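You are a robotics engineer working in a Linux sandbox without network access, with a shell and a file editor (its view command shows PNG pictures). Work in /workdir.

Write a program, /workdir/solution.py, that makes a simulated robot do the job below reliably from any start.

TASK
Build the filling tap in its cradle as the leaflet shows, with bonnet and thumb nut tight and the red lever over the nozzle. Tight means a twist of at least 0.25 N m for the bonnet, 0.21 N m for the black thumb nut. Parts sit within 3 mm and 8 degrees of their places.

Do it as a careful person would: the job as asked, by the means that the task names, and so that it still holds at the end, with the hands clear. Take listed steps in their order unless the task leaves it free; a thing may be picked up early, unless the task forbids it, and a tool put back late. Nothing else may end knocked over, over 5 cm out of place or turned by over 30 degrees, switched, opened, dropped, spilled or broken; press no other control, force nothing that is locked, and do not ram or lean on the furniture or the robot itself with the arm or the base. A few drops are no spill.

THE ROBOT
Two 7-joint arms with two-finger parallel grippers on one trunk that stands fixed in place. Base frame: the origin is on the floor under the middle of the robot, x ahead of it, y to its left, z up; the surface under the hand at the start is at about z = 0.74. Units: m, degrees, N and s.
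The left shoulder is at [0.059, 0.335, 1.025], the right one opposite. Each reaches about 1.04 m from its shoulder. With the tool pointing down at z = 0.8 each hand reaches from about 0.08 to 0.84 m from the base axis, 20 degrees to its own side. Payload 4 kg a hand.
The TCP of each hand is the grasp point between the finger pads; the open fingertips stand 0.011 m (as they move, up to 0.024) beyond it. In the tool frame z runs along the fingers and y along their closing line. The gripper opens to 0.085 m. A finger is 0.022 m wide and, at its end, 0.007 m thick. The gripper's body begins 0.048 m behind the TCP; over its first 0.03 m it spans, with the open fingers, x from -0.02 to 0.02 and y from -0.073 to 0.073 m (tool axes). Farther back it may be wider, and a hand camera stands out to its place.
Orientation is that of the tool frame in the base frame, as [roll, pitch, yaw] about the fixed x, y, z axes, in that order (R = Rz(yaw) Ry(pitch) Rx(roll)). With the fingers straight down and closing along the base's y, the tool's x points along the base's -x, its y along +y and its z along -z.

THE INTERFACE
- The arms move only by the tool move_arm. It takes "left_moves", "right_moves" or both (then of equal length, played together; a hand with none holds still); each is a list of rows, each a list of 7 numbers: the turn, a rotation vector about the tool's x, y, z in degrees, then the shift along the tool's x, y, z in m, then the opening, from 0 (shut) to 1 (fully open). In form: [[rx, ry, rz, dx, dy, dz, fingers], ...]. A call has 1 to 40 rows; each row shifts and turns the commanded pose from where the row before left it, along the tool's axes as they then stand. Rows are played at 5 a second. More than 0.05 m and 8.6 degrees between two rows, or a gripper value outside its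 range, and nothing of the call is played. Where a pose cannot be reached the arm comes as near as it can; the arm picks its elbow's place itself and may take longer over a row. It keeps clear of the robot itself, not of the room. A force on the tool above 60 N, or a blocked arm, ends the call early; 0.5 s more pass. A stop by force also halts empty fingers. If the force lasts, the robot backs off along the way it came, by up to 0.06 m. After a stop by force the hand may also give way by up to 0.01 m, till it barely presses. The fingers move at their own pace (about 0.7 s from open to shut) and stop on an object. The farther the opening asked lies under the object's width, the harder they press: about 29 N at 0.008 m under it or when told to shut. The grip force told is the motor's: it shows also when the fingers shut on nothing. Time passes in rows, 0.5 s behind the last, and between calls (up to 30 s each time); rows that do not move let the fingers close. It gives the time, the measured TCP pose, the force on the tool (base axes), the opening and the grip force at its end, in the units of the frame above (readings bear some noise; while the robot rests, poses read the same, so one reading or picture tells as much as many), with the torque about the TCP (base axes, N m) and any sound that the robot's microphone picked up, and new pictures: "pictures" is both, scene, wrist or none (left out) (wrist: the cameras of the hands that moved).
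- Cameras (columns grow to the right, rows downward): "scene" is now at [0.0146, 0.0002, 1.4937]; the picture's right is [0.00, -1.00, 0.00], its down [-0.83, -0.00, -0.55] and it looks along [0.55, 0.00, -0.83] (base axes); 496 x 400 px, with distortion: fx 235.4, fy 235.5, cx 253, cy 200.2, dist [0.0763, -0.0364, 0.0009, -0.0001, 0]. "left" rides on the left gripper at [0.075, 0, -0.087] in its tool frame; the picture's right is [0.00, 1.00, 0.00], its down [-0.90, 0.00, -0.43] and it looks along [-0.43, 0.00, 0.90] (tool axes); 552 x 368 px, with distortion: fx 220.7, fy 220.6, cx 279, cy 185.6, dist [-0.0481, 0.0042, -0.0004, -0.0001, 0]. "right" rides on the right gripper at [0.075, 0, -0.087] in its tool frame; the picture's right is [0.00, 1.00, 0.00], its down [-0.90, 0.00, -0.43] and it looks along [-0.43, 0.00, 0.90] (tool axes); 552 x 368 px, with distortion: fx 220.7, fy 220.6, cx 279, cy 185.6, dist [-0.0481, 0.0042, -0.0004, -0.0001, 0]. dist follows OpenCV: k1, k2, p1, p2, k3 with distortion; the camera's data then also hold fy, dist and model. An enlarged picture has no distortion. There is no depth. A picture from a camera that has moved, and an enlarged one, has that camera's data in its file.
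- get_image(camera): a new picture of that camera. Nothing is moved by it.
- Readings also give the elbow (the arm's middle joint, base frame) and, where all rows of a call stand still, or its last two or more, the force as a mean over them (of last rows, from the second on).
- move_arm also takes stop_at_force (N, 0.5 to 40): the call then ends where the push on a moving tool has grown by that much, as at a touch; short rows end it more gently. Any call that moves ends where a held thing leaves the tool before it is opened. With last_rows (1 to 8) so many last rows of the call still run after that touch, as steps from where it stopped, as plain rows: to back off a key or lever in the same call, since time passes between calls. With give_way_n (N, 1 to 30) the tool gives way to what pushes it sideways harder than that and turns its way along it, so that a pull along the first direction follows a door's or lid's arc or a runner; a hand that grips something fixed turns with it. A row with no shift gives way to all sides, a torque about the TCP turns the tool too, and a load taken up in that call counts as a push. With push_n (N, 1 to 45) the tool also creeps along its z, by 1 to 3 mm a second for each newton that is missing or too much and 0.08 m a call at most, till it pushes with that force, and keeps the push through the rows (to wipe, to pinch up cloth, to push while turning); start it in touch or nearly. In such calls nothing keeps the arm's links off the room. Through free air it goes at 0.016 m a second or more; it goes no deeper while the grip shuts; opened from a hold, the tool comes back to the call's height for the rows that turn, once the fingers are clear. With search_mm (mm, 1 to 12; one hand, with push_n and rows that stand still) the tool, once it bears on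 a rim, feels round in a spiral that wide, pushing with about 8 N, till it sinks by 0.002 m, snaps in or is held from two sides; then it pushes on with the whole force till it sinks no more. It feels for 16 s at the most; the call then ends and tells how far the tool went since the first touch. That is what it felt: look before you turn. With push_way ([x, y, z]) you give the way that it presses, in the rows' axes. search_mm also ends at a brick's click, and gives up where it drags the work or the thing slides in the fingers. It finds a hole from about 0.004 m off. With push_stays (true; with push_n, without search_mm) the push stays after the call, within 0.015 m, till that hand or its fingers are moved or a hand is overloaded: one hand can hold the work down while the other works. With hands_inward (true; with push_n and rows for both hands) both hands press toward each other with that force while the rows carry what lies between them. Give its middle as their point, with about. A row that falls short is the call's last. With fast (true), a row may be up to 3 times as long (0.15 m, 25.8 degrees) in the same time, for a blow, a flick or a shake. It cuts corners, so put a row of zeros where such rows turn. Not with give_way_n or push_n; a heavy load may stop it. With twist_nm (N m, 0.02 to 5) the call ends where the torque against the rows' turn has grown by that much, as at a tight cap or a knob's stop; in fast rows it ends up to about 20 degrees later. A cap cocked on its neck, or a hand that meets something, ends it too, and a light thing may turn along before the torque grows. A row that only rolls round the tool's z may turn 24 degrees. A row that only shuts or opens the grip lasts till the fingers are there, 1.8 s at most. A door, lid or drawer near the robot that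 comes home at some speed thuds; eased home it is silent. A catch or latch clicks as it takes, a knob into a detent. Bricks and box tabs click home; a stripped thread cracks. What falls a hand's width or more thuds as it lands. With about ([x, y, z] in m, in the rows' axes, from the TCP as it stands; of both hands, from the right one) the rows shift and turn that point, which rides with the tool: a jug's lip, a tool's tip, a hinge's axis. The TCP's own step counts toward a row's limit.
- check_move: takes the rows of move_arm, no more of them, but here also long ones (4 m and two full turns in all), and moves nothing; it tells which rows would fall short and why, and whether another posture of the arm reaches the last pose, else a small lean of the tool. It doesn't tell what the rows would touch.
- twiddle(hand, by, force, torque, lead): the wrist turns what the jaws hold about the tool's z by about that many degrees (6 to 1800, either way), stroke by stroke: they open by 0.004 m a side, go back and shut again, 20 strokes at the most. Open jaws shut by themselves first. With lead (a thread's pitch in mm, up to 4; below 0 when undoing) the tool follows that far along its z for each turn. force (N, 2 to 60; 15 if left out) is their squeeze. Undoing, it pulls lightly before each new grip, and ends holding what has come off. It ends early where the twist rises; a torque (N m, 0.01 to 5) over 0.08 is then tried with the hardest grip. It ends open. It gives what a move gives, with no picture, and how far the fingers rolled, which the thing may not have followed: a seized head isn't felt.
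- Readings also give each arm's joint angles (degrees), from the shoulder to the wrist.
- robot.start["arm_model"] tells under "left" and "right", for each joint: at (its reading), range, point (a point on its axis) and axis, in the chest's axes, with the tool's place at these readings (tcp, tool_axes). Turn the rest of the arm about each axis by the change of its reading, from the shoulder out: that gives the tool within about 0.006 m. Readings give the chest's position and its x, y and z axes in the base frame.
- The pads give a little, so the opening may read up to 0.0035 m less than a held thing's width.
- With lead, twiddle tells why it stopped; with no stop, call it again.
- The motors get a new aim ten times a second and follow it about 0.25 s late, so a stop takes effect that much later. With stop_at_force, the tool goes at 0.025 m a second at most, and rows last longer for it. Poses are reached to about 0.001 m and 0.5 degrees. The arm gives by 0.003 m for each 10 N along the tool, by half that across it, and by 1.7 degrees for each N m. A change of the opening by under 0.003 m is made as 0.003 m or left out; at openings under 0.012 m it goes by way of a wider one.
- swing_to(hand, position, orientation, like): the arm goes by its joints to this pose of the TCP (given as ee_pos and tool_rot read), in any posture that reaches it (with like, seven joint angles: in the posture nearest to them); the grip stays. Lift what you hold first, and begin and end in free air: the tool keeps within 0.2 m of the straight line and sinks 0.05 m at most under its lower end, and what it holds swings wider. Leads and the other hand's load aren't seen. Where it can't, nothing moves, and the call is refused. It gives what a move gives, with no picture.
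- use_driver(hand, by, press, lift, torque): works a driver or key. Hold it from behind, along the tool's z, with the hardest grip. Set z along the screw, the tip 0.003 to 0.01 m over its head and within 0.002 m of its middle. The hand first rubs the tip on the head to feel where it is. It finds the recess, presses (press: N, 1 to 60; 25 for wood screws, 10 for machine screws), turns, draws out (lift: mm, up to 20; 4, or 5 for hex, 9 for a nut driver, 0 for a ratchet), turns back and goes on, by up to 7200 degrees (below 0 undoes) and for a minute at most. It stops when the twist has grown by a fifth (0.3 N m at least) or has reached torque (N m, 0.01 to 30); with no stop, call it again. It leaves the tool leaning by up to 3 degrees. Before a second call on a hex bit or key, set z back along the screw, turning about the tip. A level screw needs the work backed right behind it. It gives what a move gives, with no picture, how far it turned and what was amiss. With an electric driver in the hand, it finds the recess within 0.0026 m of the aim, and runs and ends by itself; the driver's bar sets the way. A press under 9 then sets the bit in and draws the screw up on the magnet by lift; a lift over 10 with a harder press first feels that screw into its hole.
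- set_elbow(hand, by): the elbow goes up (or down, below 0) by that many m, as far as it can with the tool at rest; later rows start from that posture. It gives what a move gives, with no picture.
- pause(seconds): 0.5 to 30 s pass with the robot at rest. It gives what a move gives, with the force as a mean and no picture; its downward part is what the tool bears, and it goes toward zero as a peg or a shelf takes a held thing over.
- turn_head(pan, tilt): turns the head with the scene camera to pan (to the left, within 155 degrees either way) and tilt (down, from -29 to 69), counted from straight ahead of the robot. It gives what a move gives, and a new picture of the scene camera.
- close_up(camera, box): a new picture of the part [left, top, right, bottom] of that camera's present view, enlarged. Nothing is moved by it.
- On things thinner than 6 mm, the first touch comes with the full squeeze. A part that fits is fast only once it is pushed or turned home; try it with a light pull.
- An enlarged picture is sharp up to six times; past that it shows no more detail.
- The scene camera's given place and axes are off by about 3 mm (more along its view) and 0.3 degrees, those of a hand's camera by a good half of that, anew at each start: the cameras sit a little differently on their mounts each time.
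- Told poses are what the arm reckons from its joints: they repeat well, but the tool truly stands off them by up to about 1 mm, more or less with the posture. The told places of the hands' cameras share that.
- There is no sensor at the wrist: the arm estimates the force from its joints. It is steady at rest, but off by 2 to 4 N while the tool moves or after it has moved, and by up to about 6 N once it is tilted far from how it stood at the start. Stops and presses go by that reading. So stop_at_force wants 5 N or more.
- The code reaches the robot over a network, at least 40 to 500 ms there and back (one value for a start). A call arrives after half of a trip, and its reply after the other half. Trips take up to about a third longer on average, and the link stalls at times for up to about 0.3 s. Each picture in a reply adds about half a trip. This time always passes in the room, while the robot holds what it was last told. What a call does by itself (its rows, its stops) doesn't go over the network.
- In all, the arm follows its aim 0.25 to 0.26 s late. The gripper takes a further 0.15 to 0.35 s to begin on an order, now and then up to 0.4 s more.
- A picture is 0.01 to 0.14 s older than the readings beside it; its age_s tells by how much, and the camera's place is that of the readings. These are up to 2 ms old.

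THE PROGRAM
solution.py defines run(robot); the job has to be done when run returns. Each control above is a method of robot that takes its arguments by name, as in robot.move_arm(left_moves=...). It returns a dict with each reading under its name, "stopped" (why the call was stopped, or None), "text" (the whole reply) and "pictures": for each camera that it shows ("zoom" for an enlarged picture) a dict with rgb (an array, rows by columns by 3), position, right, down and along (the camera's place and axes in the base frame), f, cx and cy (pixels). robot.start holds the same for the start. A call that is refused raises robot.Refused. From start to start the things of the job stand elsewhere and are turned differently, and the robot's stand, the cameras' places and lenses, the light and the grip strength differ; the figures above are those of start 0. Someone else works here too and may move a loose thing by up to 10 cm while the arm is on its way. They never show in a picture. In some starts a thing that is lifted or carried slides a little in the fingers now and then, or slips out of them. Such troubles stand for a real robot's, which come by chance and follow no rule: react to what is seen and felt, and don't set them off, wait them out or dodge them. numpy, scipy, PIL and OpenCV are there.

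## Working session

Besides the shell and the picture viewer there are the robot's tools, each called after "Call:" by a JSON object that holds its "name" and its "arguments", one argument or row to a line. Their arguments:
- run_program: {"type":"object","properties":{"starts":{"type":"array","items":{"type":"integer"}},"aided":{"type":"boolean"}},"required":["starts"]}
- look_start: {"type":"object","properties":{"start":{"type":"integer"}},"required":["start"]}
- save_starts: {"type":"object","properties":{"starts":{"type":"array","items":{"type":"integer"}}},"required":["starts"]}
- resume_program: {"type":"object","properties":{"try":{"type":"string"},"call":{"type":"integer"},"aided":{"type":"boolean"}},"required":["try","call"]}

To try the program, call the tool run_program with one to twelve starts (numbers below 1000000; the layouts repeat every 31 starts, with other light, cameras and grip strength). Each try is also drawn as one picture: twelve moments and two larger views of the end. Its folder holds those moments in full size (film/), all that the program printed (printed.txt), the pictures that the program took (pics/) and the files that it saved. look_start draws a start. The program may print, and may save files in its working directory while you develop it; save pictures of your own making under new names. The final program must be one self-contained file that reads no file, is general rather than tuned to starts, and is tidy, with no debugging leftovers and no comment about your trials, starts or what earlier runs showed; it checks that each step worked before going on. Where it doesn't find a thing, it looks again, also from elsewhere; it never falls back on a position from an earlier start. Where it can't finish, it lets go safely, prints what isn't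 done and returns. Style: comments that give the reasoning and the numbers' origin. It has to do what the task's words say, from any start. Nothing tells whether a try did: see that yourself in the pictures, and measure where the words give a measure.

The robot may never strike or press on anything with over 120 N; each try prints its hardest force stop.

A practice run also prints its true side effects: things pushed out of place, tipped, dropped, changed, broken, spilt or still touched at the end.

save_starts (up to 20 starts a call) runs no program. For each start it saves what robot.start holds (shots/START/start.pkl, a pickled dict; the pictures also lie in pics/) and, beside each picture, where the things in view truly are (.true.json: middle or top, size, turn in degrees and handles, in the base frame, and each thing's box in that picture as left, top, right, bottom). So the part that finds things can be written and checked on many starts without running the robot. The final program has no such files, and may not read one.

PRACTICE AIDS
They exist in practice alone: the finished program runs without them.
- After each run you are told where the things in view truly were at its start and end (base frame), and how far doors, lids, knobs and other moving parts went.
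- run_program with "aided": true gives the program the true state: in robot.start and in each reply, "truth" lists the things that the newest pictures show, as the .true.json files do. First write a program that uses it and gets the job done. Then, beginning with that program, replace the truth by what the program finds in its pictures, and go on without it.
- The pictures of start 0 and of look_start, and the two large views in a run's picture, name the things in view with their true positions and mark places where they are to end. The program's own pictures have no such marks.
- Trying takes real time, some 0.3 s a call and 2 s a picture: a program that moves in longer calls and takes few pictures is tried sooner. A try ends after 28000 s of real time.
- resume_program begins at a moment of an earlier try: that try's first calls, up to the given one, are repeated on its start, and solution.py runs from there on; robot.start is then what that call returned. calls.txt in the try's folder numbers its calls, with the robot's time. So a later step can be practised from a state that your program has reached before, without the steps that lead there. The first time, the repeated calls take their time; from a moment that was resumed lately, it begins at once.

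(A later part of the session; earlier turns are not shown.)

```bash
cd /workdir && cat src/3_*.py
```

```text
# ---------------------------------------------------------------------------- the parts

DOWN = pose(roll=180)       # a hand with the fingers straight down and its camera on the +x side
PAD = 11.                   # half the width of a finger
LEANS = np.array([0, 3, 6, 10, 14, 18, 22, 26, -3, -6, -10, -14, -18, -22, -26])
STEEP = np.r_[25:70:5, -65:-20:5]       # leans that leave room for a quarter turn to the other side


def fingertip(gap):
    """How far the fingertips stand beyond the TCP. They swing on links 57 mm long, which gives
    the told 11 mm when open and 24 mm when shut."""
    return np.sqrt(57.05 ** 2 - (gap / 2 - 5) ** 2) - 32.8


def grips(point, width, spins, leans=LEANS, creep=.3):
    """Poses of a hand whose fingertips come down to a point and no lower, for every spin about the
    vertical and every lean about the closing line. With each degree of lean their low corner creeps
    nearer to the point, so that the pads still cover a flat part."""
    spin, lean = grid(spins, leans).T
    aside = np.clip(creep * lean, -10, 10)
    rise = (PAD - abs(aside)) * abs(np.sin(np.radians(lean)))
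    return (pose(point[0], point[1], point[2] + rise, spin) @ DOWN
            @ pose(pitch=lean) @ pose(aside, 0, -fingertip(width)))


def ring(outside, bore, height, colour, chamfer=0.):
    edges = [circle(radius, z) for radius in (outside, bore + chamfer) for z in (0, height)]
    if chamfer:
        edges += [circle(bore, chamfer), circle(bore, height - chamfer)]
    return Shape(edges, [barrel(outside, 0, height)], [tube(outside, 0, height, bore)],
                 colour, [circle((outside + bore) / 2, .8 * height)])


def seat_shape():
    """It stands on its rim, with its axis along x and its middle at the origin. Edge-on between the pads,
    only the two short ends of its tread tell its place, so they get many points."""
    upright = pose(pitch=90)
    tread = barrel(16, -1.8, 1.8, step=.3)
    return Shape([circle(radius, z, upright) for radius in (15.3, 9.8) for z in (-2.55, 2.55)],
                 [np.c_[carry(upright, tread[:, :3]), carry(upright, tread[:, 3:])]],
                 [placed(tube(15.4, -2.55, 2.55, 9.8), upright)], "blue", [circle(13, 0, upright)])


def ball_shape():
    """The stem's ball, with its middle as the origin. It is bored and flattened along x."""
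    face = sphere(17.1)
    return Shape([circle(9.6, side, pose(pitch=90)) for side in (-13.6, 13.6)], [face[abs(face[:, 0]) < 13.6]],
                 [lambda points: np.maximum(norm(points, axis=-1) - 17.1, abs(points[..., 0]) - 13.6),
                  tube(6.05, 0, 58.5), tube(4.1, 0, 78.3)])


BALL = ball_shape()


def stem_shape():
    """Under the ball is a spigot; over it are the shaft, a square 8 mm across and the thread."""
    square = ([rectangle((-4, 4), (-4, 4), z, 1) for z in (58.5, 65.1)]
              + [stroke((x, y, 58.5), (x, y, 65.1), step=1) for x in (-4, 4) for y in (-4, 4)])
    return Shape([BALL.edges, circle(6.05, 58.5), circle(3, 79.3)] + square,
                 [BALL.faces, barrel(4.8, -22.2, -17), barrel(6.05, 16, 58.5), barrel(4.1, 66.5, 78.3)],
                 [BALL.solid, tube(4.8, -22.2, 0), block((-4, 4), (-4, 4), (58.5, 65.1))],
                 "steel", [circle(7, 3), stroke((0, 0, 58), (0, 0, 78), step=3)])


def bonnet_shape():
    """A round flange under a hexagon whose flats face along x."""
    corners = carry(pose(yaw=np.arange(30, 400, 60)), np.array([[25.45, 0, 0]]))[:, 0]
    walls = [block((10.55, 22.05), (-12.7, 12.7), (0, 25), yaw) for yaw in range(0, 360, 60)]
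    return Shape([circle(30.05, 7.2), circle(10.55, 25), circle(6.45, 17),
                  stroke(*corners + [0, 0, 7.2]), stroke(*corners + [0, 0, 25])],
                 [], walls + [tube(30, 0, 7.2, 6.45), tube(20, 0, 17, 6.45)], "steel", [circle(17, 25)])


def lever_shape():
    """The square hole is at the origin and the red sleeve along +x."""
    return Shape([rectangle((-11.9, 12), (-11, 11), 8), rectangle((-4.3, 4.3), (-4.3, 4.3), 8, 1),
                  rectangle((40.3, 121), (-8.1, 8.1), 8.5, 4),
                  stroke((12, 8, 6), (40, 8, 6)), stroke((12, -8, 6), (40, -8, 6))],
                 [], [block((-12, 12), (-11, 11), (0, 7.9)), block((12, 121), (-8, 8), (0, 5.9))],
                 "red", [stroke((45, 0, 8), (118, 0, 8), step=4)])


class Stance:
    """A way for a part to rest on a floor at z = 0, and the grips that take it from there."""

    def __init__(self, width, hold, rest=np.eye(4), period=0, spins=(0,), creep=.3, drop=0.):
        self.width = width      # the fingers' gap when they hold it
        self.rest = rest        # its pose
        self.period = period    # the turn about the vertical after which it looks the same, 0 if round
        self.play = 12 if period else 0     # how far a fit may turn it from a first guess
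        self.drop = drop        # how high it is let go when it is stood up again, for the fingers' sake
        # In the part's own frame: the hand's poses with the fingertips down to the hold, those for standing
        # it up, and the turns that make no difference to it.
        self.grips, self.steep_grips = (inv(rest) @ grips(hold, width, spins, leans, creep) for leans in (LEANS, STEEP))
        self.turns = inv(rest) @ pose(yaw=np.arange(0, 360, period or 15)) @ rest

    def headings(self, shape):
        """Its poses for a search: half a step moves no edge by more than about 4 mm."""
        step = min(np.degrees(8 / norm(carry(self.rest, shape.points)[:, :2], axis=1).max()), 22.5)
        return pose(yaw=span(0, self.period, step)[:-1] if self.period else [0]) @ self.rest


def on_its_side(width, height):
    """A ring that lies on its round face. Turned upright, it hangs over the pads' other corner."""
    return [Stance(width, (0, 0, 2), pose(-height / 2, 0, width / 2, pitch=90), 180, drop=12)]


@dataclass(eq=False)
class Part:
    """A part and how it is handled. Its frame has z up as it stands in the finished tap."""
    name: str
    shape: Shape
    home: np.ndarray        # its place in the finished tap, in the casting's frame
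    upright: Stance
    fallen: list = ()       # its other stances
    drop: float = 0.        # how far above its home it is let go
    rolls: tuple = (0,)     # turns about its x that make no difference
    straddle: float = 14.   # the gap at which the fingertips can press on its top
    lean: float = 4.        # how far it may lean in the tap before the rest is on
    sag: tuple = ()         # the shift and turn by which it is likely to lie off its place till then
    sure: float = CLUTTER   # the score that tells it from the bare tap, whose steel has many round edges
    faint: float = 0.       # what is added to its scores for an outline that is hard to see
    rack: tuple = (np.inf, np.inf)      # where the board has a raised rest for it
    lead: float = 0.        # its thread's pitch
    tight: float = 0.       # the twist that it needs, in N m
    pace: float = 0.        # how far it is turned in a row
    where: np.ndarray = None    # its pose as last seen; None while it is lost or in a hand
    last: np.ndarray = None     # the point where it was last known to be
    built: bool = False

    def __post_init__(self):
        self.stance = self.upright
        self.foot = self.upright.rest[2, 3]
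        self.top = self.shape.points[:, 2].max()
        self.hint = None, self.upright, CLUTTER     # while it is lost: the likeliest pose, its stance and score
        self.doubts = []                            # the stances and points where it only seemed to be
        self.ways = (self.upright.turns[:, None] @ pose(roll=self.rolls)).reshape(-1, 4, 4)     # to put it in

    def points(self, where):
        return carry(where, self.shape.points)

    def lose(self):
        self.last, self.where, self.hint = self.where[:3, 3], None, (None, self.upright, CLUTTER)

    def doubt(self):
        self.lose()
        self.doubts.append((self.stance, self.last))

    def sighting(self, where, stance, score):
        """A sighting counts for less where one has come to nothing before."""
        doubts = sum(was is stance and norm(at - where[:3, 3]) < 15 for was, at in self.doubts)
        return where, stance, score + self.faint - .15 * doubts


def make_parts():
    """The parts in the leaflet's order."""
    nut = Shape([circle(14.25, z) for z in (0, 13)] + [circle(4.3, z) for z in (0, 13)], [],
                [tube(14.2, 0, 13, 4.3)], "black", [circle(9, 13)])
    # Only the washer's top face shows well: its chamfers and sides mirror what lies round it.
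    washer = Shape([circle(10.8, 3), circle(4.9, 3)], [], [tube(10.8, 0, 3, 4.5)], "steel", [circle(7.8, 3)])
    return [
        # A seat is let go with the fingertips just over the rim; a third of it is in its slot by then.
        *[Part("blue seat ring", seat_shape(), pose(side * 16.55, 0, 27),
               Stance(5.2, (0, 0, 21), pose(z=16), 180, (90,)),
               [Stance(32, (0, 0, .3), pose(z=2.55, pitch=90), drop=7)],
               drop=26.3, rolls=range(-24, 25, 6), straddle=0, lean=20) for side in (-1, 1)],
        # Held by its square, the stem lines up with the pads, and so its bore with the pipe.
        # Fallen, it lies on its end and on the round or a flat of its ball. Its outline mirrors what lies round it.
        Part("ball stem", stem_shape(), pose(z=27.2), Stance(8, (0, 0, 82.2), pose(z=22.2), 180, (0, 90)),
             [Stance(12.1, (39.5, 0, 1), rest, 360, (0, 180))
              for rest in (pose(z=17.1, pitch=99.5) @ pose(yaw=90), pose(z=14.9, pitch=98))],
             straddle=0, sure=.45, faint=.06),
        # The soft gasket only stays round when it is held by its wall, and only stays in the fingers
        # when they reach past it. The inner finger's links meet the stem's end 24 mm before it is down.
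        Part("red gasket", ring(30.05, 24.05, 4, "red"), pose(z=46.5),
             Stance(8.4, (0, 26, -2.5), spins=(0, 180), drop=3), drop=24, straddle=40, rack=(-189.5, 75)),
        # Its twist grows by 0.1 N m a degree once it is down, so it is turned slowly.
        Part("bonnet", bonnet_shape(), pose(z=50.3), Stance(44.1, (0, 0, 13), period=60, spins=(30,)),
             drop=5.7, straddle=26, sure=.42, lead=2, tight=.25, pace=3),
        Part("yellow packing", ring(9.85, 6.6, 10, "yellow", .8), pose(z=67.3),
             Stance(19.7, (0, 0, 3)), on_its_side(19.7, 10), drop=6),
        Part("brown collar", ring(12.75, 6.55, 7, "brown", .8), pose(z=77),
             Stance(25.5, (0, 0, 1.2)), on_its_side(25.5, 7), drop=.5),
        # It goes on 2 degrees off the nozzle's line, away from the stop pin, which it would only just
        # clear. Its own weight tips it by 9 degrees, and the washer with it, till the nut is down.
        Part("red lever", lever_shape(), pose(z=85.2, yaw=2), Stance(22, (0, 0, 1.2), period=360, spins=(0, 180)),
             lean=12, rack=(102.5, -100)),
        # The washer is thin, so the fingers reach past it, and with their very corners if they lean.
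        Part("washer", washer, pose(z=92.7), Stance(21.7, (0, 0, -2), creep=.5, drop=2.5),
             drop=5.5, lean=14, sag=(1.4, 0, 1.3, 0, 8), sure=.35, rack=(40.5, -100)),
        Part("black thumb nut", nut, pose(z=95.5), Stance(30, (0, 0, 3)), on_its_side(30, 13),
             drop=8.2, lean=8, lead=1.25, tight=.21, pace=10)]


RIM = 57.4          # the height of the bowl's rim
STEM_TOP = 106.     # the height of the stem's end, once it is in
BOARD = ((-254.5, 285.5), (-150, 130))
ROOM = ((-620, 560), (-410, 150))       # the free part of the table, from the left wall and up to the leaflet
TABLE, RACK = -10., 8.      # the heights of the table and of the rests on the board
SLOTS = ((-209.5, -94.5), (-154.5, -94.5))      # the seats' racks
RESTS = union([tube(7.7, 0, RACK, at=(40.5, -100))]      # the washer's post and the lever's rails
              + [block((x - 3, x + 3), (-114, -86), (0, RACK)) for x in (110, 210)])


def casting_shape():
    """The bowl's rim gives the casting's place; the two hexagons on its pipe and the outer walls
    of the two slots for the seats give its heading."""
    edges = [circle(34.65, RIM), circle(31.95, RIM)]
    for side in (-1, 1):
        section = [(-17.2, 37.1), (0, 47), (17.2, 37.1)]
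        edges += [stroke((side * 38, y, z), (side * 60, y, z)) for y, z in section]
        edges += [stroke(*[(side * x, y, z) for y, z in section]) for x in (38, 60)]
        edges += [stroke((side * 19.9, -16, 46), (side * 19.9, 16, 46))]
    return Shape(edges, [], [tube(34.6, 0, RIM, 32)])


CASTING = casting_shape()
STEM_END = Shape([circle(2.95, STEM_TOP), circle(4, STEM_TOP - 1.4)], [barrel(4, 97, STEM_TOP - 1.4)],
                 [tube(2.95, 0, STEM_TOP), tube(4, 0, STEM_TOP - 1.4)])
SLOT = Shape([rectangle((-3.1, 3.1), (-16.2, 16.2), 10.5), rectangle((-7.8, 7.8), (-20, 20), 10.5)],
             [], [block((-7.8, 7.8), (-20, 20), (0, 10))])
BOARD_EDGE = Shape([rectangle(*BOARD, 0, step=6)], [], [block(*BOARD, (TABLE, -1))])


def ground(points):
    return np.minimum(block(*BOARD, (TABLE, 0))(points), points[..., 2] - TABLE)


def walls(points):
    """The room's corner, on the left and at the back."""
    return np.minimum(points[..., 0] - ROOM[0][0], 385 - points[..., 1])


def leaflet(points):
    """It leans back from just behind the board."""
    x, y, z = np.moveaxis(points, -1, 0)
    return np.maximum((152 + .45 * z - y) / 1.1, abs(x - 40) - 220)


# What stands fixed, in the site's frame.
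BOWL = bounded(union([tube(34.6, 0, RIM, 30.5), tube(31, 0, 46, 26)]
                     + [block((side * 20, side * 27), (-17, 17), (0, 46)) for side in (-1, 1)]), (0, 0), 35)
PIPE = bounded(union([block((side * 33, end), (-14, 14), (0, 41)) for side, end in ((-1, -83), (1, 116))]
                     + [block((side * 33, side * 60), (-17, 17), (0, 37)) for side in (-1, 1)]      # its hexagons
                     + [block((side * 37, side * 59), (-28, 28), (0, 32)) for side in (-1, 1)]),    # the cradle
               (16, 0), 101)
FIXTURES = [
    PIPE,
    bounded(tube(3, 0, 92.7, at=(54, -12.3)), (54, -12.3), 3),                                 # stop pin
    bounded(union([block((-197 + side * 14, -197 + side * 17.5), (-36, 6), (0, 32)) for side in (-1, 1)]
                  + [block((-214, -180), (-15 + side * 17, -15 + side * 21), (0, 32)) for side in (-1, 1)]),
            (-197, -15), 28),                                                                  # stem's holder
    bounded(union([placed(SLOT.solid, pose(*slot)) for slot in SLOTS]), (-182, -94), 45),      # seats' racks
    bounded(union([block((-225, -154), (y - 2.5, y + 2.5), (0, RACK - .5)) for y in (56, 94)]),
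            (-189.5, 75), 45),                                                                 # gasket's rails
    leaflet, walls]
```

```bash
cd /workdir && cat src/4_*.py
```

```text
# ---------------------------------------------------------------------------- the arms

SPARE_REACH = 6.        # an arm stretched further than this short of straight moves badly
SPARE_ANGLE = 15.       # nearer to the end of a joint's range, the elbow swings out instead
GIVE = 3.5              # the pads give by up to this much
STILL = [0.] * 6


def rolling(angle, pace):
    """Rows that roll a hand about its fingers, clockwise as seen from the wrist."""
    count = int(abs(angle) / pace) + 1
    return [[0, 0, angle / count, 0, 0, 0]] * count + [STILL]


def hand_boxes(gap):
    """The hand as boxes (x, y and z ranges in the tool frame), the two pads first."""
    tip, inner = fingertip(gap), gap / 2
    fingers = [((-PAD, PAD), (inner, inner + 7), (tip - 38, tip)),           # pad
               ((-14, 14), (inner + 5, inner + 13), (tip - 30, tip - 9)),    # its backing
               ((-18, 18), (inner + 5, inner + 21), (tip - 40, tip - 24)),   # joint
               ((-20, 20), (inner + 1, min(inner + 42, 73)), (-48, tip - 40))]   # links
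    boxes = [(xs, (side * ys[0], side * ys[1]), zs) for xs, ys, zs in fingers for side in (1, -1)]
    return boxes + [((-20, 20), (-73, 73), (-78, -48)),       # body, as told
                    ((-56, 56), (-46, 46), (-360, -78)),      # wrist
                    ((56, 97), (-17, 17), (-112, -76))]       # camera


def hand_points(gap):
    """Points all over the outside of the hand, closer together toward the fingertips."""
    points = []
    for ranges in hand_boxes(gap):
        low, high = np.sort(ranges).T
        step = 4 if high[2] > -10 else 10 if low[2] > -200 else 15
        cloud = grid(*[span(a, b, step) for a, b in zip(low, high)])
        points.append(cloud[((cloud == low) | (cloud == high)).any(1)])
    return np.vstack(points)


class Arm:
    """One arm with its hand and camera."""

    def __init__(self, robot, side):
        self.robot, self.side = robot, side
        start = robot.start
        self.error = np.zeros(3)        # the hand's true less its told place, in the base's axes
        self.read(start)
        self.opening = self.gap
        model = start["arm_model"][side]
        joints = 1000 * np.array(model["point"])
        self.shoulder = (np.array(start["chest axes"]).T @ [*joints[0, :2], joints[1, 2]]
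                         + 1000 * np.array(start["chest position"]))
        self.upper = norm(joints[3] - joints[1])
        self.fore = norm(joints[5] - joints[3])
        self.hand = norm(1000 * np.array(model["tcp"]) - joints[5])
        self.reach = self.upper + self.fore - SPARE_REACH
        self.mirror = np.sign(model["axis"][0][2])    # the two arms count their joints oppositely
        self.lens = start["pictures"][side]
        self.mount = inv(self.pose) @ camera_pose(self.lens)
        self.camera_error = np.zeros(3)               # true less told place, in the tool's axes
        self.limits = np.array(model["range"])[:, 1] - SPARE_ANGLE
        self.load = None        # the part in the fingers
        self.held = None        # and its pose in the tool's frame

    def read(self, reply):
        def value(name):
            return np.array(reply[f"{self.side}_{name}"], float)
        roll, pitch, yaw = value("tool_rot")
        self.pose = pose(*1000 * value("ee_pos") + self.error, yaw, pitch, roll)
        self.aim = self.pose        # the pose that the next rows will start from
        self.gap = 1000 * float(value("finger_gap"))
        self.force = value("force")
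        self.twist = float(value("moment")[2])
        self.joints = value("joint angles")
        self.stopped = reply["stopped"]

    # Reach and posture

    def stretch(self, poses):
        """From the shoulder to the wrist."""
        return poses[..., :3, 3] - self.hand * poses[..., :3, 2] - self.shoulder

    def posture(self, poses):
        """The seven joint angles for these poses with the elbow straight above the arm's line."""
        line = self.stretch(poses)
        length = np.minimum(norm(line, axis=-1), self.upper + self.fore - 1)
        upper, fore = self.upper, self.fore
        lift = np.degrees(np.arctan2(line[..., 2], norm(line[..., :2], axis=-1))
                          + np.arccos((upper ** 2 + length ** 2 - fore ** 2) / (2 * upper * length)))
        bend = np.degrees(np.arccos((length ** 2 - upper ** 2 - fore ** 2) / (2 * upper * fore)))
        wrist = inv(pose(yaw=bearing(line), pitch=90 - lift + bend)) @ poses
        return np.stack([self.mirror * bearing(line), 90 - lift, 0 * lift, bend,
                         -self.mirror * bearing(wrist[..., :3, 2]), tilt_of(wrist),
                         self.mirror * bearing(wrist[..., 2, :3])], -1)

    def strain(self, poses):
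        """How awkward these poses are: leaning, a rolled wrist and a stretched arm all count."""
        length, joints = norm(self.stretch(poses), axis=-1), self.posture(poses)
        cost = (180 - tilt_of(poses)) / 3 + (joints[..., 6] / 70) ** 2 + np.maximum(length - self.reach + 30, 0) / 10
        bent = joints[..., 5] > 2 * SPARE_ANGLE     # a straight wrist has to spin round for small moves
        return np.where((length <= self.reach) & (abs(joints) < self.limits).all(-1) & bent, cost, np.inf)

    def roll(self, at):
        """How far the hand's camera is turned from outward, as the wrist's last joint has it."""
        return self.mirror * self.posture(at)[6]

    def outward(self, point):
        """The bearing of a point from the shoulder. The wrist's roll is in the middle of its
        range when the hand's camera is on that side."""
        return float(bearing(point - self.shoulder))

    def within_reach(self, goal):
        """The pose, leaned outward about the fingertips as little as needed: that brings the wrist nearer."""
        axis = unit(np.cross(goal[:3, 3] - self.shoulder, [0, 0, 1]))
        for _ in range(120):
            if norm(self.stretch(goal)) <= self.reach:
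                break
            goal = turned(goal @ pose(z=20), .5 * axis) @ pose(z=-20)
        return goal

    def line(self, start, end, step=40.):
        """Poses from start to end, a row apart. The turn is split into a heading and a lean, and
        the heading goes the way round that the wrist's range allows."""
        def split(at):
            axis = np.cross([0, 0, -1], at[:3, 2])
            lean = unit(axis) * (180 - tilt_of(at))
            roll = self.roll(at) + self.outward(at[:3, 3])
            return np.r_[at[:3, 3], roll + wrap(yaw_of(turned(at, -lean)) - roll), lean]
        first, last = split(start), split(end)
        change = last - first
        count = int(max(norm(change[:3]) / step, (abs(change[3]) + norm(change[4:])) / 8)) + 1
        return [self.within_reach(turned(pose(*values[:4]) @ DOWN, values[4:]))
                for values in np.linspace(first, last, count + 1)[1:]]

    # Moving

    def play(self, rows, **options):
        """Plays rows of turn and shift. True if nothing stopped them."""
        rows = [[*map(float, row[:3]), *(float(v) / 1000 for v in row[3:]),
                 float(np.clip(self.opening / 85, 0, 1))] for row in rows]
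        for first in range(0, len(rows), 40):
            self.read(self.robot.move_arm(**{f"{self.side}_moves": rows[first:first + 40]}, **options))
            if self.has_lost_load():
                raise Trouble("it slipped out of the fingers")
            if self.stopped:
                return False
        return True

    def follow(self, path, **options):
        """Goes through these poses. The hand comes to rest some 0.5 mm off its aim, another way
        each time, so only a third of that is made good in the next move; more would hunt."""
        rows = []
        for start, end in zip([self.aim] + path, path):
            turn, shift = difference(start, end)
            parts = int(max(norm(turn) / 8.5, norm(shift) / 49)) + 1    # the limits of a row
            for part in range(parts):
                done = Rotation.from_rotvec(turn * part / parts, degrees=True)
                rows.append([*turn / parts, *done.inv().apply(shift / parts)])
        arrived = self.play(rows + [STILL], **options)    # the still row lets the arm catch up
        turn, shift = difference(path[-1], self.pose)
        if arrived and norm(shift) < 1.6 and norm(turn) < 1:
            self.aim = path[-1] @ turned(pose(*shift / 3), turn / 3)
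        return arrived

    def travel(self, path):
        """Goes through free air. The arm shares the turn of a steeply leaning hand with its elbow, which may
        swing out as far as the wall; so such a path is taken in stages, and the elbow raised after each."""
        steep = tilt_of(np.array(path)).min() < 150
        stage = 6 if steep else len(path)
        for first in range(0, len(path), stage):
            if not self.follow(path[first:first + stage]):
                raise Trouble(f"the {self.side} arm {self.stopped}")
            highest, now = self.upper * np.cos(np.radians([self.posture(self.pose)[1], self.joints[1]]))
            if steep and highest - now > 20:        # a swing of about 25 degrees
                self.read(self.robot.set_elbow(hand=self.side, by=float(highest - now) / 1000))

    def move(self, goal, step=40., **options):
        return self.follow(self.line(self.aim, goal, step), **options)

    def feel(self, goal, force=10.):
        """Goes gently down toward a pose, and gives the height that is left where it meets something.
        The force reading wanders, so a stop only counts when a second try gets no further."""
        for _ in range(4):
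            before = self.pose[2, 3]
            arrived = self.move(goal, step=5, stop_at_force=force)
            left = self.pose[2, 3] - goal[2, 3]
            if arrived and left > 1.6:      # it bears on something, too lightly for a stop: ease off
                self.aim = goal
                self.follow([raised(goal, left)])
            if arrived or left < 1.2 or before - self.pose[2, 3] < 1.5:
                break
        return left

    def push(self, rows, force, **options):
        """Plays rows while the hand presses straight down."""
        return self.play(rows, push_n=force, push_way=(-self.pose[2, :3]).tolist(), **options)

    def ease(self, force):
        """Ends a push. One that was not stopped leaves the arm's aim 0.75 mm per newton under the hand."""
        if not self.stopped:
            self.follow([raised(self.pose, .75 * force)])

    def set_fingers(self, gap):
        self.opening = gap
        self.follow([self.aim])

    def has_lost_load(self):
        return self.load is not None and self.gap < self.load.stance.width - GIVE

    def release(self, spare):
        """Under 12 mm the fingers would go by way of a wider gap."""
        self.set_fingers(max(self.load.stance.width + spare, 13.5))
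        self.load = None

    def swing(self, goal):
        """Goes through free air by the joints, and ends with the elbow up."""
        self.read(self.robot.swing_to(
            hand=self.side, position=(goal[:3, 3] / 1000).tolist(), like=self.posture(goal).tolist(),
            orientation=Rotation.from_matrix(goal[:3, :3]).as_euler("xyz", degrees=True).tolist()))

    # Seeing

    def screens(self, at):
        """What the hand itself puts in its camera's way, in a given pose."""
        fingers = placed(union([block(*ranges) for ranges in hand_boxes(self.gap)[:8]]), at)
        return [fingers, placed(self.load.shape.solid, at @ self.held)] if self.load else [fingers]

    def look(self, points, margin, solids=()):
        """An enlarged picture of these points; the solids may stand in the way."""
        picture = close_up(self.robot, self.side, self.lens, self.pose @ self.mount, points, margin)
        error = self.error + self.pose[:3, :3] @ self.camera_error
        return View(picture, error, self.screens(self.pose) + list(solids))
```

```bash
cd /workdir && sed -n 1,420p src/5_job.py
```

```text
# ---------------------------------------------------------------------------- the job

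SAFE = 123.             # whatever travels stays this far above the board: 6 mm over the unscrewed nut
SPARE_GAP = 8.          # the fingers come down 4 mm clear of a part on each side
TRIES = 12              # for each part
HAND = hand_points(0)


def best(found):
    """Of entries that end with a score, the one with the highest."""
    return max(found, key=lambda entry: entry[-1])


def find_bore(views, where):
    """The stem looks the same after a quarter turn but for its ball, so that alone decides."""
    return max(where @ pose(yaw=[0, 90]), key=lambda turn: fit(views, BALL, turn, (1.5, 1.5, 3, 0, 0, 0))[1])


@dataclass
class Place:
    """Where a part is to be let go."""
    frame: np.ndarray       # the pose of what takes it
    goals: np.ndarray       # the part's poses in that frame; any of them will do
    rise: float             # how far over the goal its way in begins
    solids: list            # what the hand has to keep clear of there
    stance: Stance          # how the part rests there
    landmark: Shape = None  # what shows the frame in a picture


class Job:
    def __init__(self, robot):
        self.robot = robot
        self.arms = [Arm(robot, side) for side in ("right", "left")]
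        self.active = None      # the arm that is out over the board; the other one is parked
        self.parts = make_parts()
        *self.seats, self.stem, self.gasket, self.bonnet, _, _, self.lever, self.washer, _ = self.parts
        self.site = None
        self.casting = None     # it has a degree and a millimetre or two of play in its cradle
        self.lens = None        # the scene camera's data, as the head stands
        self.scene_error = np.zeros(3)

    # The room as it is known

    def on_site(self, x, y, z=0.):
        return (self.site @ [x, y, z, 1])[:3]

    def loose(self):
        return [part for part in self.parts if not part.built and all(part is not arm.load for arm in self.arms)]

    @staticmethod
    def bodies(parts, but=None):
        return [bounded(placed(part.shape.solid, part.where), part.where[:2, 3], part.shape.radius)
                for part in parts if part.where is not None and part is not but]

    def round_tap(self, but=None):
        """The solids that stand round the tap, which a hand at work on it has to miss."""
        return [placed(solid, self.site) for solid in FIXTURES] + self.bodies(self.loose(), but)

    def solids(self, but=None):
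        return [placed(solid, self.site) for solid in FIXTURES + [BOWL]] + self.bodies(self.parts, but)

    def floor(self, points, part):
        """The height in the site's frame of what a part would rest on at these points."""
        flat = carry(inv(self.site), points)[:, :2]
        low, high = np.transpose(BOARD)
        on_board = ((low - 5 < flat) & (flat < high + 5)).all(1)      # it may overhang, and be seen 5 mm off
        return np.where(norm(flat - part.rack, axis=1) < 15, RACK, np.where(on_board, 0., TABLE))

    def clearance(self, hand, cloud, solids):
        """How near a hand comes to things when it is lowered straight into this pose. Only the
        fingers' ends may touch the ground; for a thin part they are aimed up to 2.5 mm into it."""
        points = carry(hand, cloud)
        over_ground = placed(ground, self.site)(points)
        if over_ground.min() < -3:
            return 0.
        points = np.vstack([points + [0, 0, rise] for rise in range(0, 100, 12)])
        low = points[:, 2] < self.site[2, 3] + SAFE
        low[:len(cloud)] = True
        return min(over_ground[cloud[:, 2] < 0].min(), union(solids)(points[low]).min())

    def plan(self, stages, gap, arms=None):
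        """Chooses among ways to do something. Each stage gives the hand's poses, as a table with a
        cell for each way, and the solids to keep clear of. Gives the arm and its pose at each stage."""
        cloud = hand_points(gap)
        tables = np.broadcast_arrays(*[poses for poses, _ in stages])
        ways = []
        for arm in arms or self.arms:
            costs = sum(arm.strain(poses) for poses, _ in stages) + 4 * (arm is not self.active)
            ways += [(costs[cell], arm, cell) for cell in zip(*np.nonzero(np.isfinite(costs)))]
        known, least, choice = {}, np.inf, None
        for cost, arm, cell in sorted(ways, key=lambda way: way[0]):
            for table, (_, solids) in zip(tables, stages):
                if solids and cost < least:
                    key = table[cell].tobytes()
                    if key not in known:
                        known[key] = self.clearance(table[cell], cloud, solids)
                    # Under 2 mm is within the errors of sight and arm; over 10 mm is ample.
                    cost += np.inf if known[key] < 2 else 1.5 * max(10 - known[key], 0)
            if cost < least:
                least, choice = cost, (arm, [table[cell].copy() for table in tables])
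        if choice is None:
            raise Blocked("no hand can get at it")
        return choice

    # Getting about

    def height(self, arm, at):
        """How high over the board the lowest point of the hand and its load is in this pose."""
        points = np.vstack([HAND, arm.load.points(arm.held)]) if arm.load else HAND
        return carry(at, points)[:, 2].min() - self.site[2, 3]

    def overhead(self, arm, at):
        return raised(at, max(SAFE - self.height(arm, at), 0))

    def go_over(self, arm, goal, gap=None):
        """Straight up to the safe height, then across to above the goal. The fingers only take up a
        new gap once they are clear."""
        if self.height(arm, arm.aim) < SAFE - 3:
            arm.travel(arm.line(arm.aim, self.overhead(arm, arm.aim), step=15))
        if gap is not None:
            arm.opening = gap
        path = arm.line(arm.aim, self.overhead(arm, goal))
        arm.travel([arm.within_reach(self.overhead(arm, at)) for at in path])

    def hover(self, arm, point, roll, gap=None):
        """Takes the empty hand over a point, with its camera turned this far from outward. It stays
        120 mm from the wall, as the camera stands out by 97 mm."""
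        point = point + max(120 - placed(walls, self.site)(point), 0) * self.site[:3, 0]
        self.go_over(arm, pose(*point, arm.outward(point) + roll) @ DOWN @ pose(x=-15), gap)

    @staticmethod
    def parked(arm):
        """High and to the side: out of the other arm's way and of the head's view of the board."""
        side = np.sign(arm.shoulder[1])
        return pose(340, side * 420, 1030, side * 15) @ DOWN

    def use(self, arm):
        """Makes this arm the one that works; with None, both are parked."""
        if self.active not in (None, arm):
            self.go_over(self.active, self.parked(self.active))
        self.active = arm
        return arm

    def nearest(self, point):
        return min(self.arms, key=lambda arm: norm(point - arm.shoulder))

    # Finding things

    def scene(self, point, radius):
        picture = close_up(self.robot, "scene", self.lens, camera_pose(self.lens), point, radius)
        return View(picture, self.scene_error)

    def scene_without_hands(self, point, radius):
        """The parked hands are painted over, since their fingers would pass for the black nut."""
        view = self.scene(point, radius)
        for arm in self.arms:
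            points = carry(arm.pose, 1.2 * hand_points(arm.gap))
            if (view.pixel_size(points) > 0).all():     # in front of the camera
                cv2.fillConvexPoly(view.rgb, cv2.convexHull(view.pixels(points).astype(np.int32)), (0, 128, 0))
        return view

    def find_board(self):
        """The green board gives the site but for a half turn, which the casting on it settles."""
        size, middle = np.ptp(BOARD, axis=1), np.mean(BOARD, axis=1)
        level = TABLE_GUESS - TABLE if self.site is None else self.site[2, 3]
        for pan, tilt in (0, 48), (25, 48), (-25, 48), (0, 30), (0, 65), (55, 48), (-55, 48), (0, 45):
            self.lens = self.robot.turn_head(pan=pan, tilt=tilt)["pictures"]["scene"]
            view = View(self.lens, self.scene_error)
            mask = cv2.morphologyEx(view.mask("green").astype(np.uint8), cv2.MORPH_OPEN, np.ones((3, 3)))
            for outline in cv2.findContours(mask, cv2.RETR_EXTERNAL, cv2.CHAIN_APPROX_NONE)[0]:
                points = view.on_level(outline[:, 0], level)[:, :2].astype(np.float32)
                centre, sides, yaw = cv2.minAreaRect(points)
                if abs(np.sort(sides)[::-1] / size - 1).max() > .2:
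                    continue
                whole, inner = self.scene([*centre, level], 250), self.scene([*centre, level], 100)
                rough = pose(*centre, level, yaw + 90 * (sides[0] < sides[1])) @ pose(*-middle)
                board, _ = fit([whole], BOARD_EDGE, rough, (20, 20, 0, 4, 0, 0))
                casting, score = best(fit([inner], CASTING, site, (6, 6, 0, 0, 0, 0))
                                      for site in (board, board @ pose(*2 * middle, yaw=180)))
                if score > SEEN:
                    return casting
        raise Trouble("the board with the casting is not to be seen")

    def follow_board(self, arm):
        """Looks whether someone has shifted the board with all that is on it, and follows it if so."""
        self.go_over(arm, self.parked(arm))
        site = self.find_board()
        turn, shift = difference(self.site, site)
        if norm(shift) > 5 or norm(turn) > 2:       # more than the head's camera errs
            motion = site @ inv(self.site)
            self.site, self.casting = site, motion @ self.casting
            for part in self.parts:
                if part.where is not None:
                    part.where = motion @ part.where

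    def calibrate(self, arm):
        """Finds the casting as this arm reckons, and how its camera really sits. The camera's error
        turns with the hand while the casting stays put, so looks from three sides part the two.
        A touch on the rim then parts the camera's error along its view from the board's height.
        The head's camera and the second arm are set right by the first arm."""
        self.use(arm)
        looks = []
        for roll in 100, 0, -100, 50, -50:
            if len(looks) < 3:
                self.hover(arm, self.on_site(0, 0, RIM), roll, 60)
                view = arm.look(carry(self.site, CASTING.points), 10)
                where, score = fit([view], CASTING, self.site, (11, 11, 10, 2.5, 0, 0))
                if score > SEEN:
                    looks.append((where, arm.pose))
        if len(looks) < 3:
            raise Trouble(f"the {arm.side} hand's camera does not show the casting")
        yaw = yaw_of(sum(where for where, _ in looks))

        def solve(level):
            factors = np.vstack([np.c_[np.eye(3, 2), -hand[:3, :3]] for _, hand in looks])
            seen = np.concatenate([where[:3, 3] - [0, 0, level] for where, _ in looks])
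            result = np.linalg.lstsq(factors, seen, rcond=None)[0]
            return pose(*result[:2], level, yaw), result[2:]

        casting, _ = solve(self.site[2, 3])
        # Open fingers would fold under the touch, so they are shut. The rim's radius is 33 mm.
        _, (touch,) = self.plan([(casting @ grips((-33, 0, RIM), 0, (90, 270)), self.round_tap())], 0, [arm])
        self.go_over(arm, touch, 0)
        rise = arm.feel(raised(touch, -20)) - 20
        if abs(rise) > 17:
            raise Trouble("the casting's rim is not to be felt where it was seen")
        casting, arm.camera_error = solve(casting[2, 3] + rise)
        if self.casting is None:
            self.scene_error = casting[:3, 3] - self.site[:3, 3]
            self.site, self.casting = pose(*self.scene_error) @ self.site, casting
        else:
            arm.error = self.casting[:3, 3] - casting[:3, 3]
            arm.aim = pose(*arm.error) @ arm.aim

    def sightings(self, view, part, stance):
        """The places where a picture seems to show a part in this stance, with their scores."""
        middles = [tube(7, -np.inf, np.inf, at=other.where[:2, 3]) for other in self.parts if other.where is not None]
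        taken = union(self.bodies(self.parts) + middles + [placed(solid, self.site) for solid in (BOWL, leaflet)])
        room = placed(block(*ROOM, (-SAFE, SAFE)), self.site)

        def allowed(points, rest):
            floor = rest[2, 3] - stance.rest[2, 3] - self.site[2, 3]
            result = (abs(self.floor(points, part) - floor) < 1) & (room(points) < 0)
            result[result] = taken(points[result] + [0, 0, 2]) > 5
            return result

        rests = np.vstack([self.site @ pose(z=floor) @ stance.headings(part.shape) for floor in (TABLE, 0, RACK)])
        # Any two straight edges would pass for the stem's shaft, but little else looks like its ball.
        colour, tried = "mirror" if part is self.stem else part.shape.colour, []
        for guess in scan(view, part.shape, colour, rests, allowed):
            if len(tried) < 8 and sum(norm(guess[:3, 3] - other) < 8 for other in tried) < 3:
                tried.append(guess[:3, 3])
                where, score = fit([view], part.shape, guess, (3, 3, 0, stance.play, 0, 0))
                if view.shown(part.shape, where) > .5 and view.coloured(part.shape, where, colour) > .4:
                    overlaps = taken(part.points(where)).min() < -2.5       # then its edges may be another's
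                    sighting = part.sighting(where, stance, score - .1 * overlaps)
                    yield sighting
                    if sighting[-1] > CERTAIN:
                        return

    def search(self, views, needed=()):
        """Looks through pictures for the parts that are lost. The bright and big ones go first, so
        that a hole or a shadow in them is not taken for a small grey one. Much clutter looks like a fallen
        part, so that is only sought when it is needed and nowhere stands upright. But a lying stem can pass
        for a standing one, so once it has gone astray, its best stance wins."""
        own_screens = [view.screens for view in views]
        lost = [part for part in self.loose() if part.where is None]
        for part in sorted(lost, key=lambda part: (part.shape.colour in GREY, -part.shape.radius)):
            enough = CERTAIN if part is self.stem and part.last is not None else FOUND
            for stance in [part.upright, *(part.fallen if part in needed else [])]:
                if part.hint[-1] <= enough:
                    for view, screens in zip(views, own_screens):
                        view.screens = screens + self.solids()
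                        part.hint = best([part.hint, *self.sightings(view, part, stance)])
            if part.hint[-1] > FOUND:
                part.where, part.stance, _ = part.hint

    def look_round(self, point, needed):
        arm = self.use(self.nearest(point))
        self.hover(arm, np.r_[point[:2], self.site[2, 3] + 190], 0, 85)
        self.search([arm.look(point, 130)], needed)

    def search_tap(self, part):
        """Looks for a part that has dropped onto the tap, beside the stem. It may lie at any height
        there, which only two pictures can tell."""
        tap = union([placed(solid, self.site) for solid in (PIPE, BOWL)]
                    + self.bodies([other for other in self.parts if other.built]))

        def allowed(points, _):
            feet = points - [0, 0, part.foot]
            return ((tap(feet) < .7 * min(part.shape.radius, 30)) & (tap(feet + [0, 0, 6]) > 0)
                    & (norm(points[:, :2] - self.site[:2, 3], axis=1) > 9))

        arm = self.use(self.nearest(self.site[:3, 3]))
        views = self.two_looks(arm, part, carry(self.site, grid((-80, 120), (-35, 35), [RIM])), (-50, 50), 85)
        rests = np.vstack([self.site @ pose(z=z) @ part.upright.headings(part.shape) for z in range(32, 100, 8)])
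        for view in views:
            for guess in scan(view, part.shape, part.shape.colour, rests, allowed)[:12]:
                where, score = fit(views, part.shape, guess, (4, 4, 5, part.upright.play, 12, 12))
                if view.shown(part.shape, where) > .5 and view.coloured(part.shape, where) > .4:
                    part.hint = best([part.hint, part.sighting(where, part.upright, score)])
        if part.hint[-1] > FOUND:
            part.where, part.stance, _ = part.hint

    def survey(self, needed):
        """Finds lost parts: where they were last and on the tap, with the head's camera on the board and
        round it, with a hand's camera there, first behind the casting, where the head cannot see, and then
        as far as one may roll. Failing that, the likeliest place has to do till a close look tells."""
        def lost():
            return [part for part in needed if part.where is None]

        def from_head(radius, *places):
            if lost():
                self.use(None)
                self.search([self.scene_without_hands(self.on_site(*place), radius) for place in places], needed)

        for part in lost():
            if part.last is not None:
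                self.look_round(part.last, needed)
                # A slip shows when the hand has gone up to 150 mm further. The stem is too tall to lie on the tap.
                if part.where is None and norm(part.last[:2] - self.site[:2, 3]) < 250 and part is not self.stem:
                    self.search_tap(part)
        from_head(150, (-170, -10), (15, -10), (200, -10))
        from_head(170, (-350, -60), (-120, -240), (160, -240), (380, -60))
        for place in ((0, 80), (-170, 30), (190, 30), (0, -100), (-300, -80), (330, -80), (-130, -230), (160, -230),
                      (-300, 80), (330, 80)):
            if lost():
                self.look_round(self.on_site(*place), needed)
        from_head(150, (-500, 30), (-500, -280), (-250, -310), (0, -310), (250, -310), (450, -280), (450, 30))
        for part in lost():
            part.where, part.stance, _ = part.hint

    def two_looks(self, arm, part, points, rolls, gap=None):
        """Pictures of a part from two sides, which also tell its height."""
        views = []
        for roll in rolls:
            self.hover(arm, points.mean(0), np.clip(roll, -130, 130), gap)
            views.append(arm.look(points, 14, self.solids(but=part)))
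        return views

    def inspect(self, part, arm, roll):
        """Takes a close look at a part, and makes sure of its neighbours too: someone may have moved
        things since they were seen."""
        play = part.stance.play
        views = self.two_looks(arm, part, part.points(part.where), (roll - np.copysign(75, roll), roll),
                               part.stance.width + SPARE_GAP)
        # From afar the standing stem looks much alike from all sides, so every heading gets a try.
        standing_stem = part.stance is self.stem.upright
        guesses = part.where @ pose(yaw=np.arange(0, 90, 22.5) if standing_stem else [0])
        where, _ = best(fit(views, part.shape, guess, (8, 8, 0, play, 0, 0)) for guess in guesses)
        where, score = refit(views, part.shape, where, (1, 1, 0, play / 2, 0, 0), (4, 4, 10, play / 2, 12, 12), 2.5)
        if score + part.faint < SEEN or max(view.coloured(part.shape, where) for view in views) < .3:
            part.doubt()
            self.follow_board(arm)
            raise Trouble("it is not where it was seen before")
        part.where = find_bore(views, where) if standing_stem else where

        wide = arm.look(where[:3, 3], 120)
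        for other in self.loose():
            if other is not part and other.where is not None:
                wide.screens = arm.screens(arm.pose) + self.solids(but=other)
                if wide.shown(other.shape, other.where) > .7:
                    other.where, score = fit([wide], other.shape, other.where, (7, 7, 0, other.stance.play, 0, 0))
                    if score < CLUTTER:
                        other.lose()
        wide.screens = arm.screens(arm.pose)
        self.search([wide])

    # Places

    def place_in_tap(self, part):
        goals = raised(part.home, part.drop) @ part.ways
        mouth = STEM_TOP if self.stem.built else RIM
        rise = max(mouth + part.foot + 4 - goals[0, 2, 3], 0)
        return Place(self.casting, goals, rise, self.round_tap(but=part), part.upright, CASTING)

    def free_spots(self, part, stance, near, ample=45., count=96):
        """Poses in the site's frame where a part can rest on the board, the best first: so far from
        everything else is ample, and then the nearer the better."""
        x, y, yaw = grid(span(-235, 265, 20), span(-130, 110, 20), np.arange(0, 360, 15)).T
        spots = pose(x, y, 0, yaw) @ stance.rest
        points = carry(spots, part.shape.points[::len(part.shape.points) // 16])
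        room = union(self.solids(but=part) + [placed(RESTS, self.site)])(carry(self.site, points)).min(1)
        low, high = np.transpose(BOARD)
        inside = ((low + 10 < points[..., :2]) & (points[..., :2] < high - 10)).all((1, 2))
        merit = np.minimum(room, ample) - .05 * norm((self.site @ spots)[:, :3, 3] - near, axis=1)
        return spots[inside][np.argsort(-merit[inside])[:count]]

    def place_aside(self, part):
        """A place where a part can wait upright; a seat needs an empty rack for that."""
        drop, solids = part.stance.drop, self.solids(but=part)
        if part not in self.seats:
            spots = self.free_spots(part, part.upright, part.where[:3, 3])
            return Place(self.site, raised(spots, drop), 20, solids, part.upright)
        others = union(self.bodies(self.parts, but=part) + [placed(BOWL, self.site)])
        rack = max((self.site @ pose(*slot) for slot in SLOTS), key=lambda rack: others(raised(rack, 5)[None, :3, 3]))
        return Place(rack, raised(part.upright.rest, drop) @ part.ways, 20, solids, part.upright, SLOT)

    def place_on_the_way(self, part):
        """A place for a part, resting as it does now, from where a hand can stand it up or take it to the tap.
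        A sample of the most open spots is tried out; its stride shares no factor with the 24 headings of each."""
        stance, upright = part.stance, part.stance is part.upright
        next_place = self.place_in_tap(part) if upright else self.place_aside(part)

        def suits(spot):
            with suppress(Blocked):
                return self.plan_carry(part, self.site @ spot, next_place)

        spots = list(islice(filter(suits, self.free_spots(part, stance, part.where[:3, 3], 90, 1500)[::29]), 6))
        if not spots:
            raise Blocked("there is no room to turn it")
        goals = raised(np.vstack([spot @ stance.turns for spot in spots]), stance.drop if upright else 0)
        return Place(self.site, goals, 20, self.solids(but=part), stance)

    # Taking and placing

    def plan_carry(self, part, where, place):
        """The arm and its pose to take a part from where it lies so that it can be brought to this place,
```

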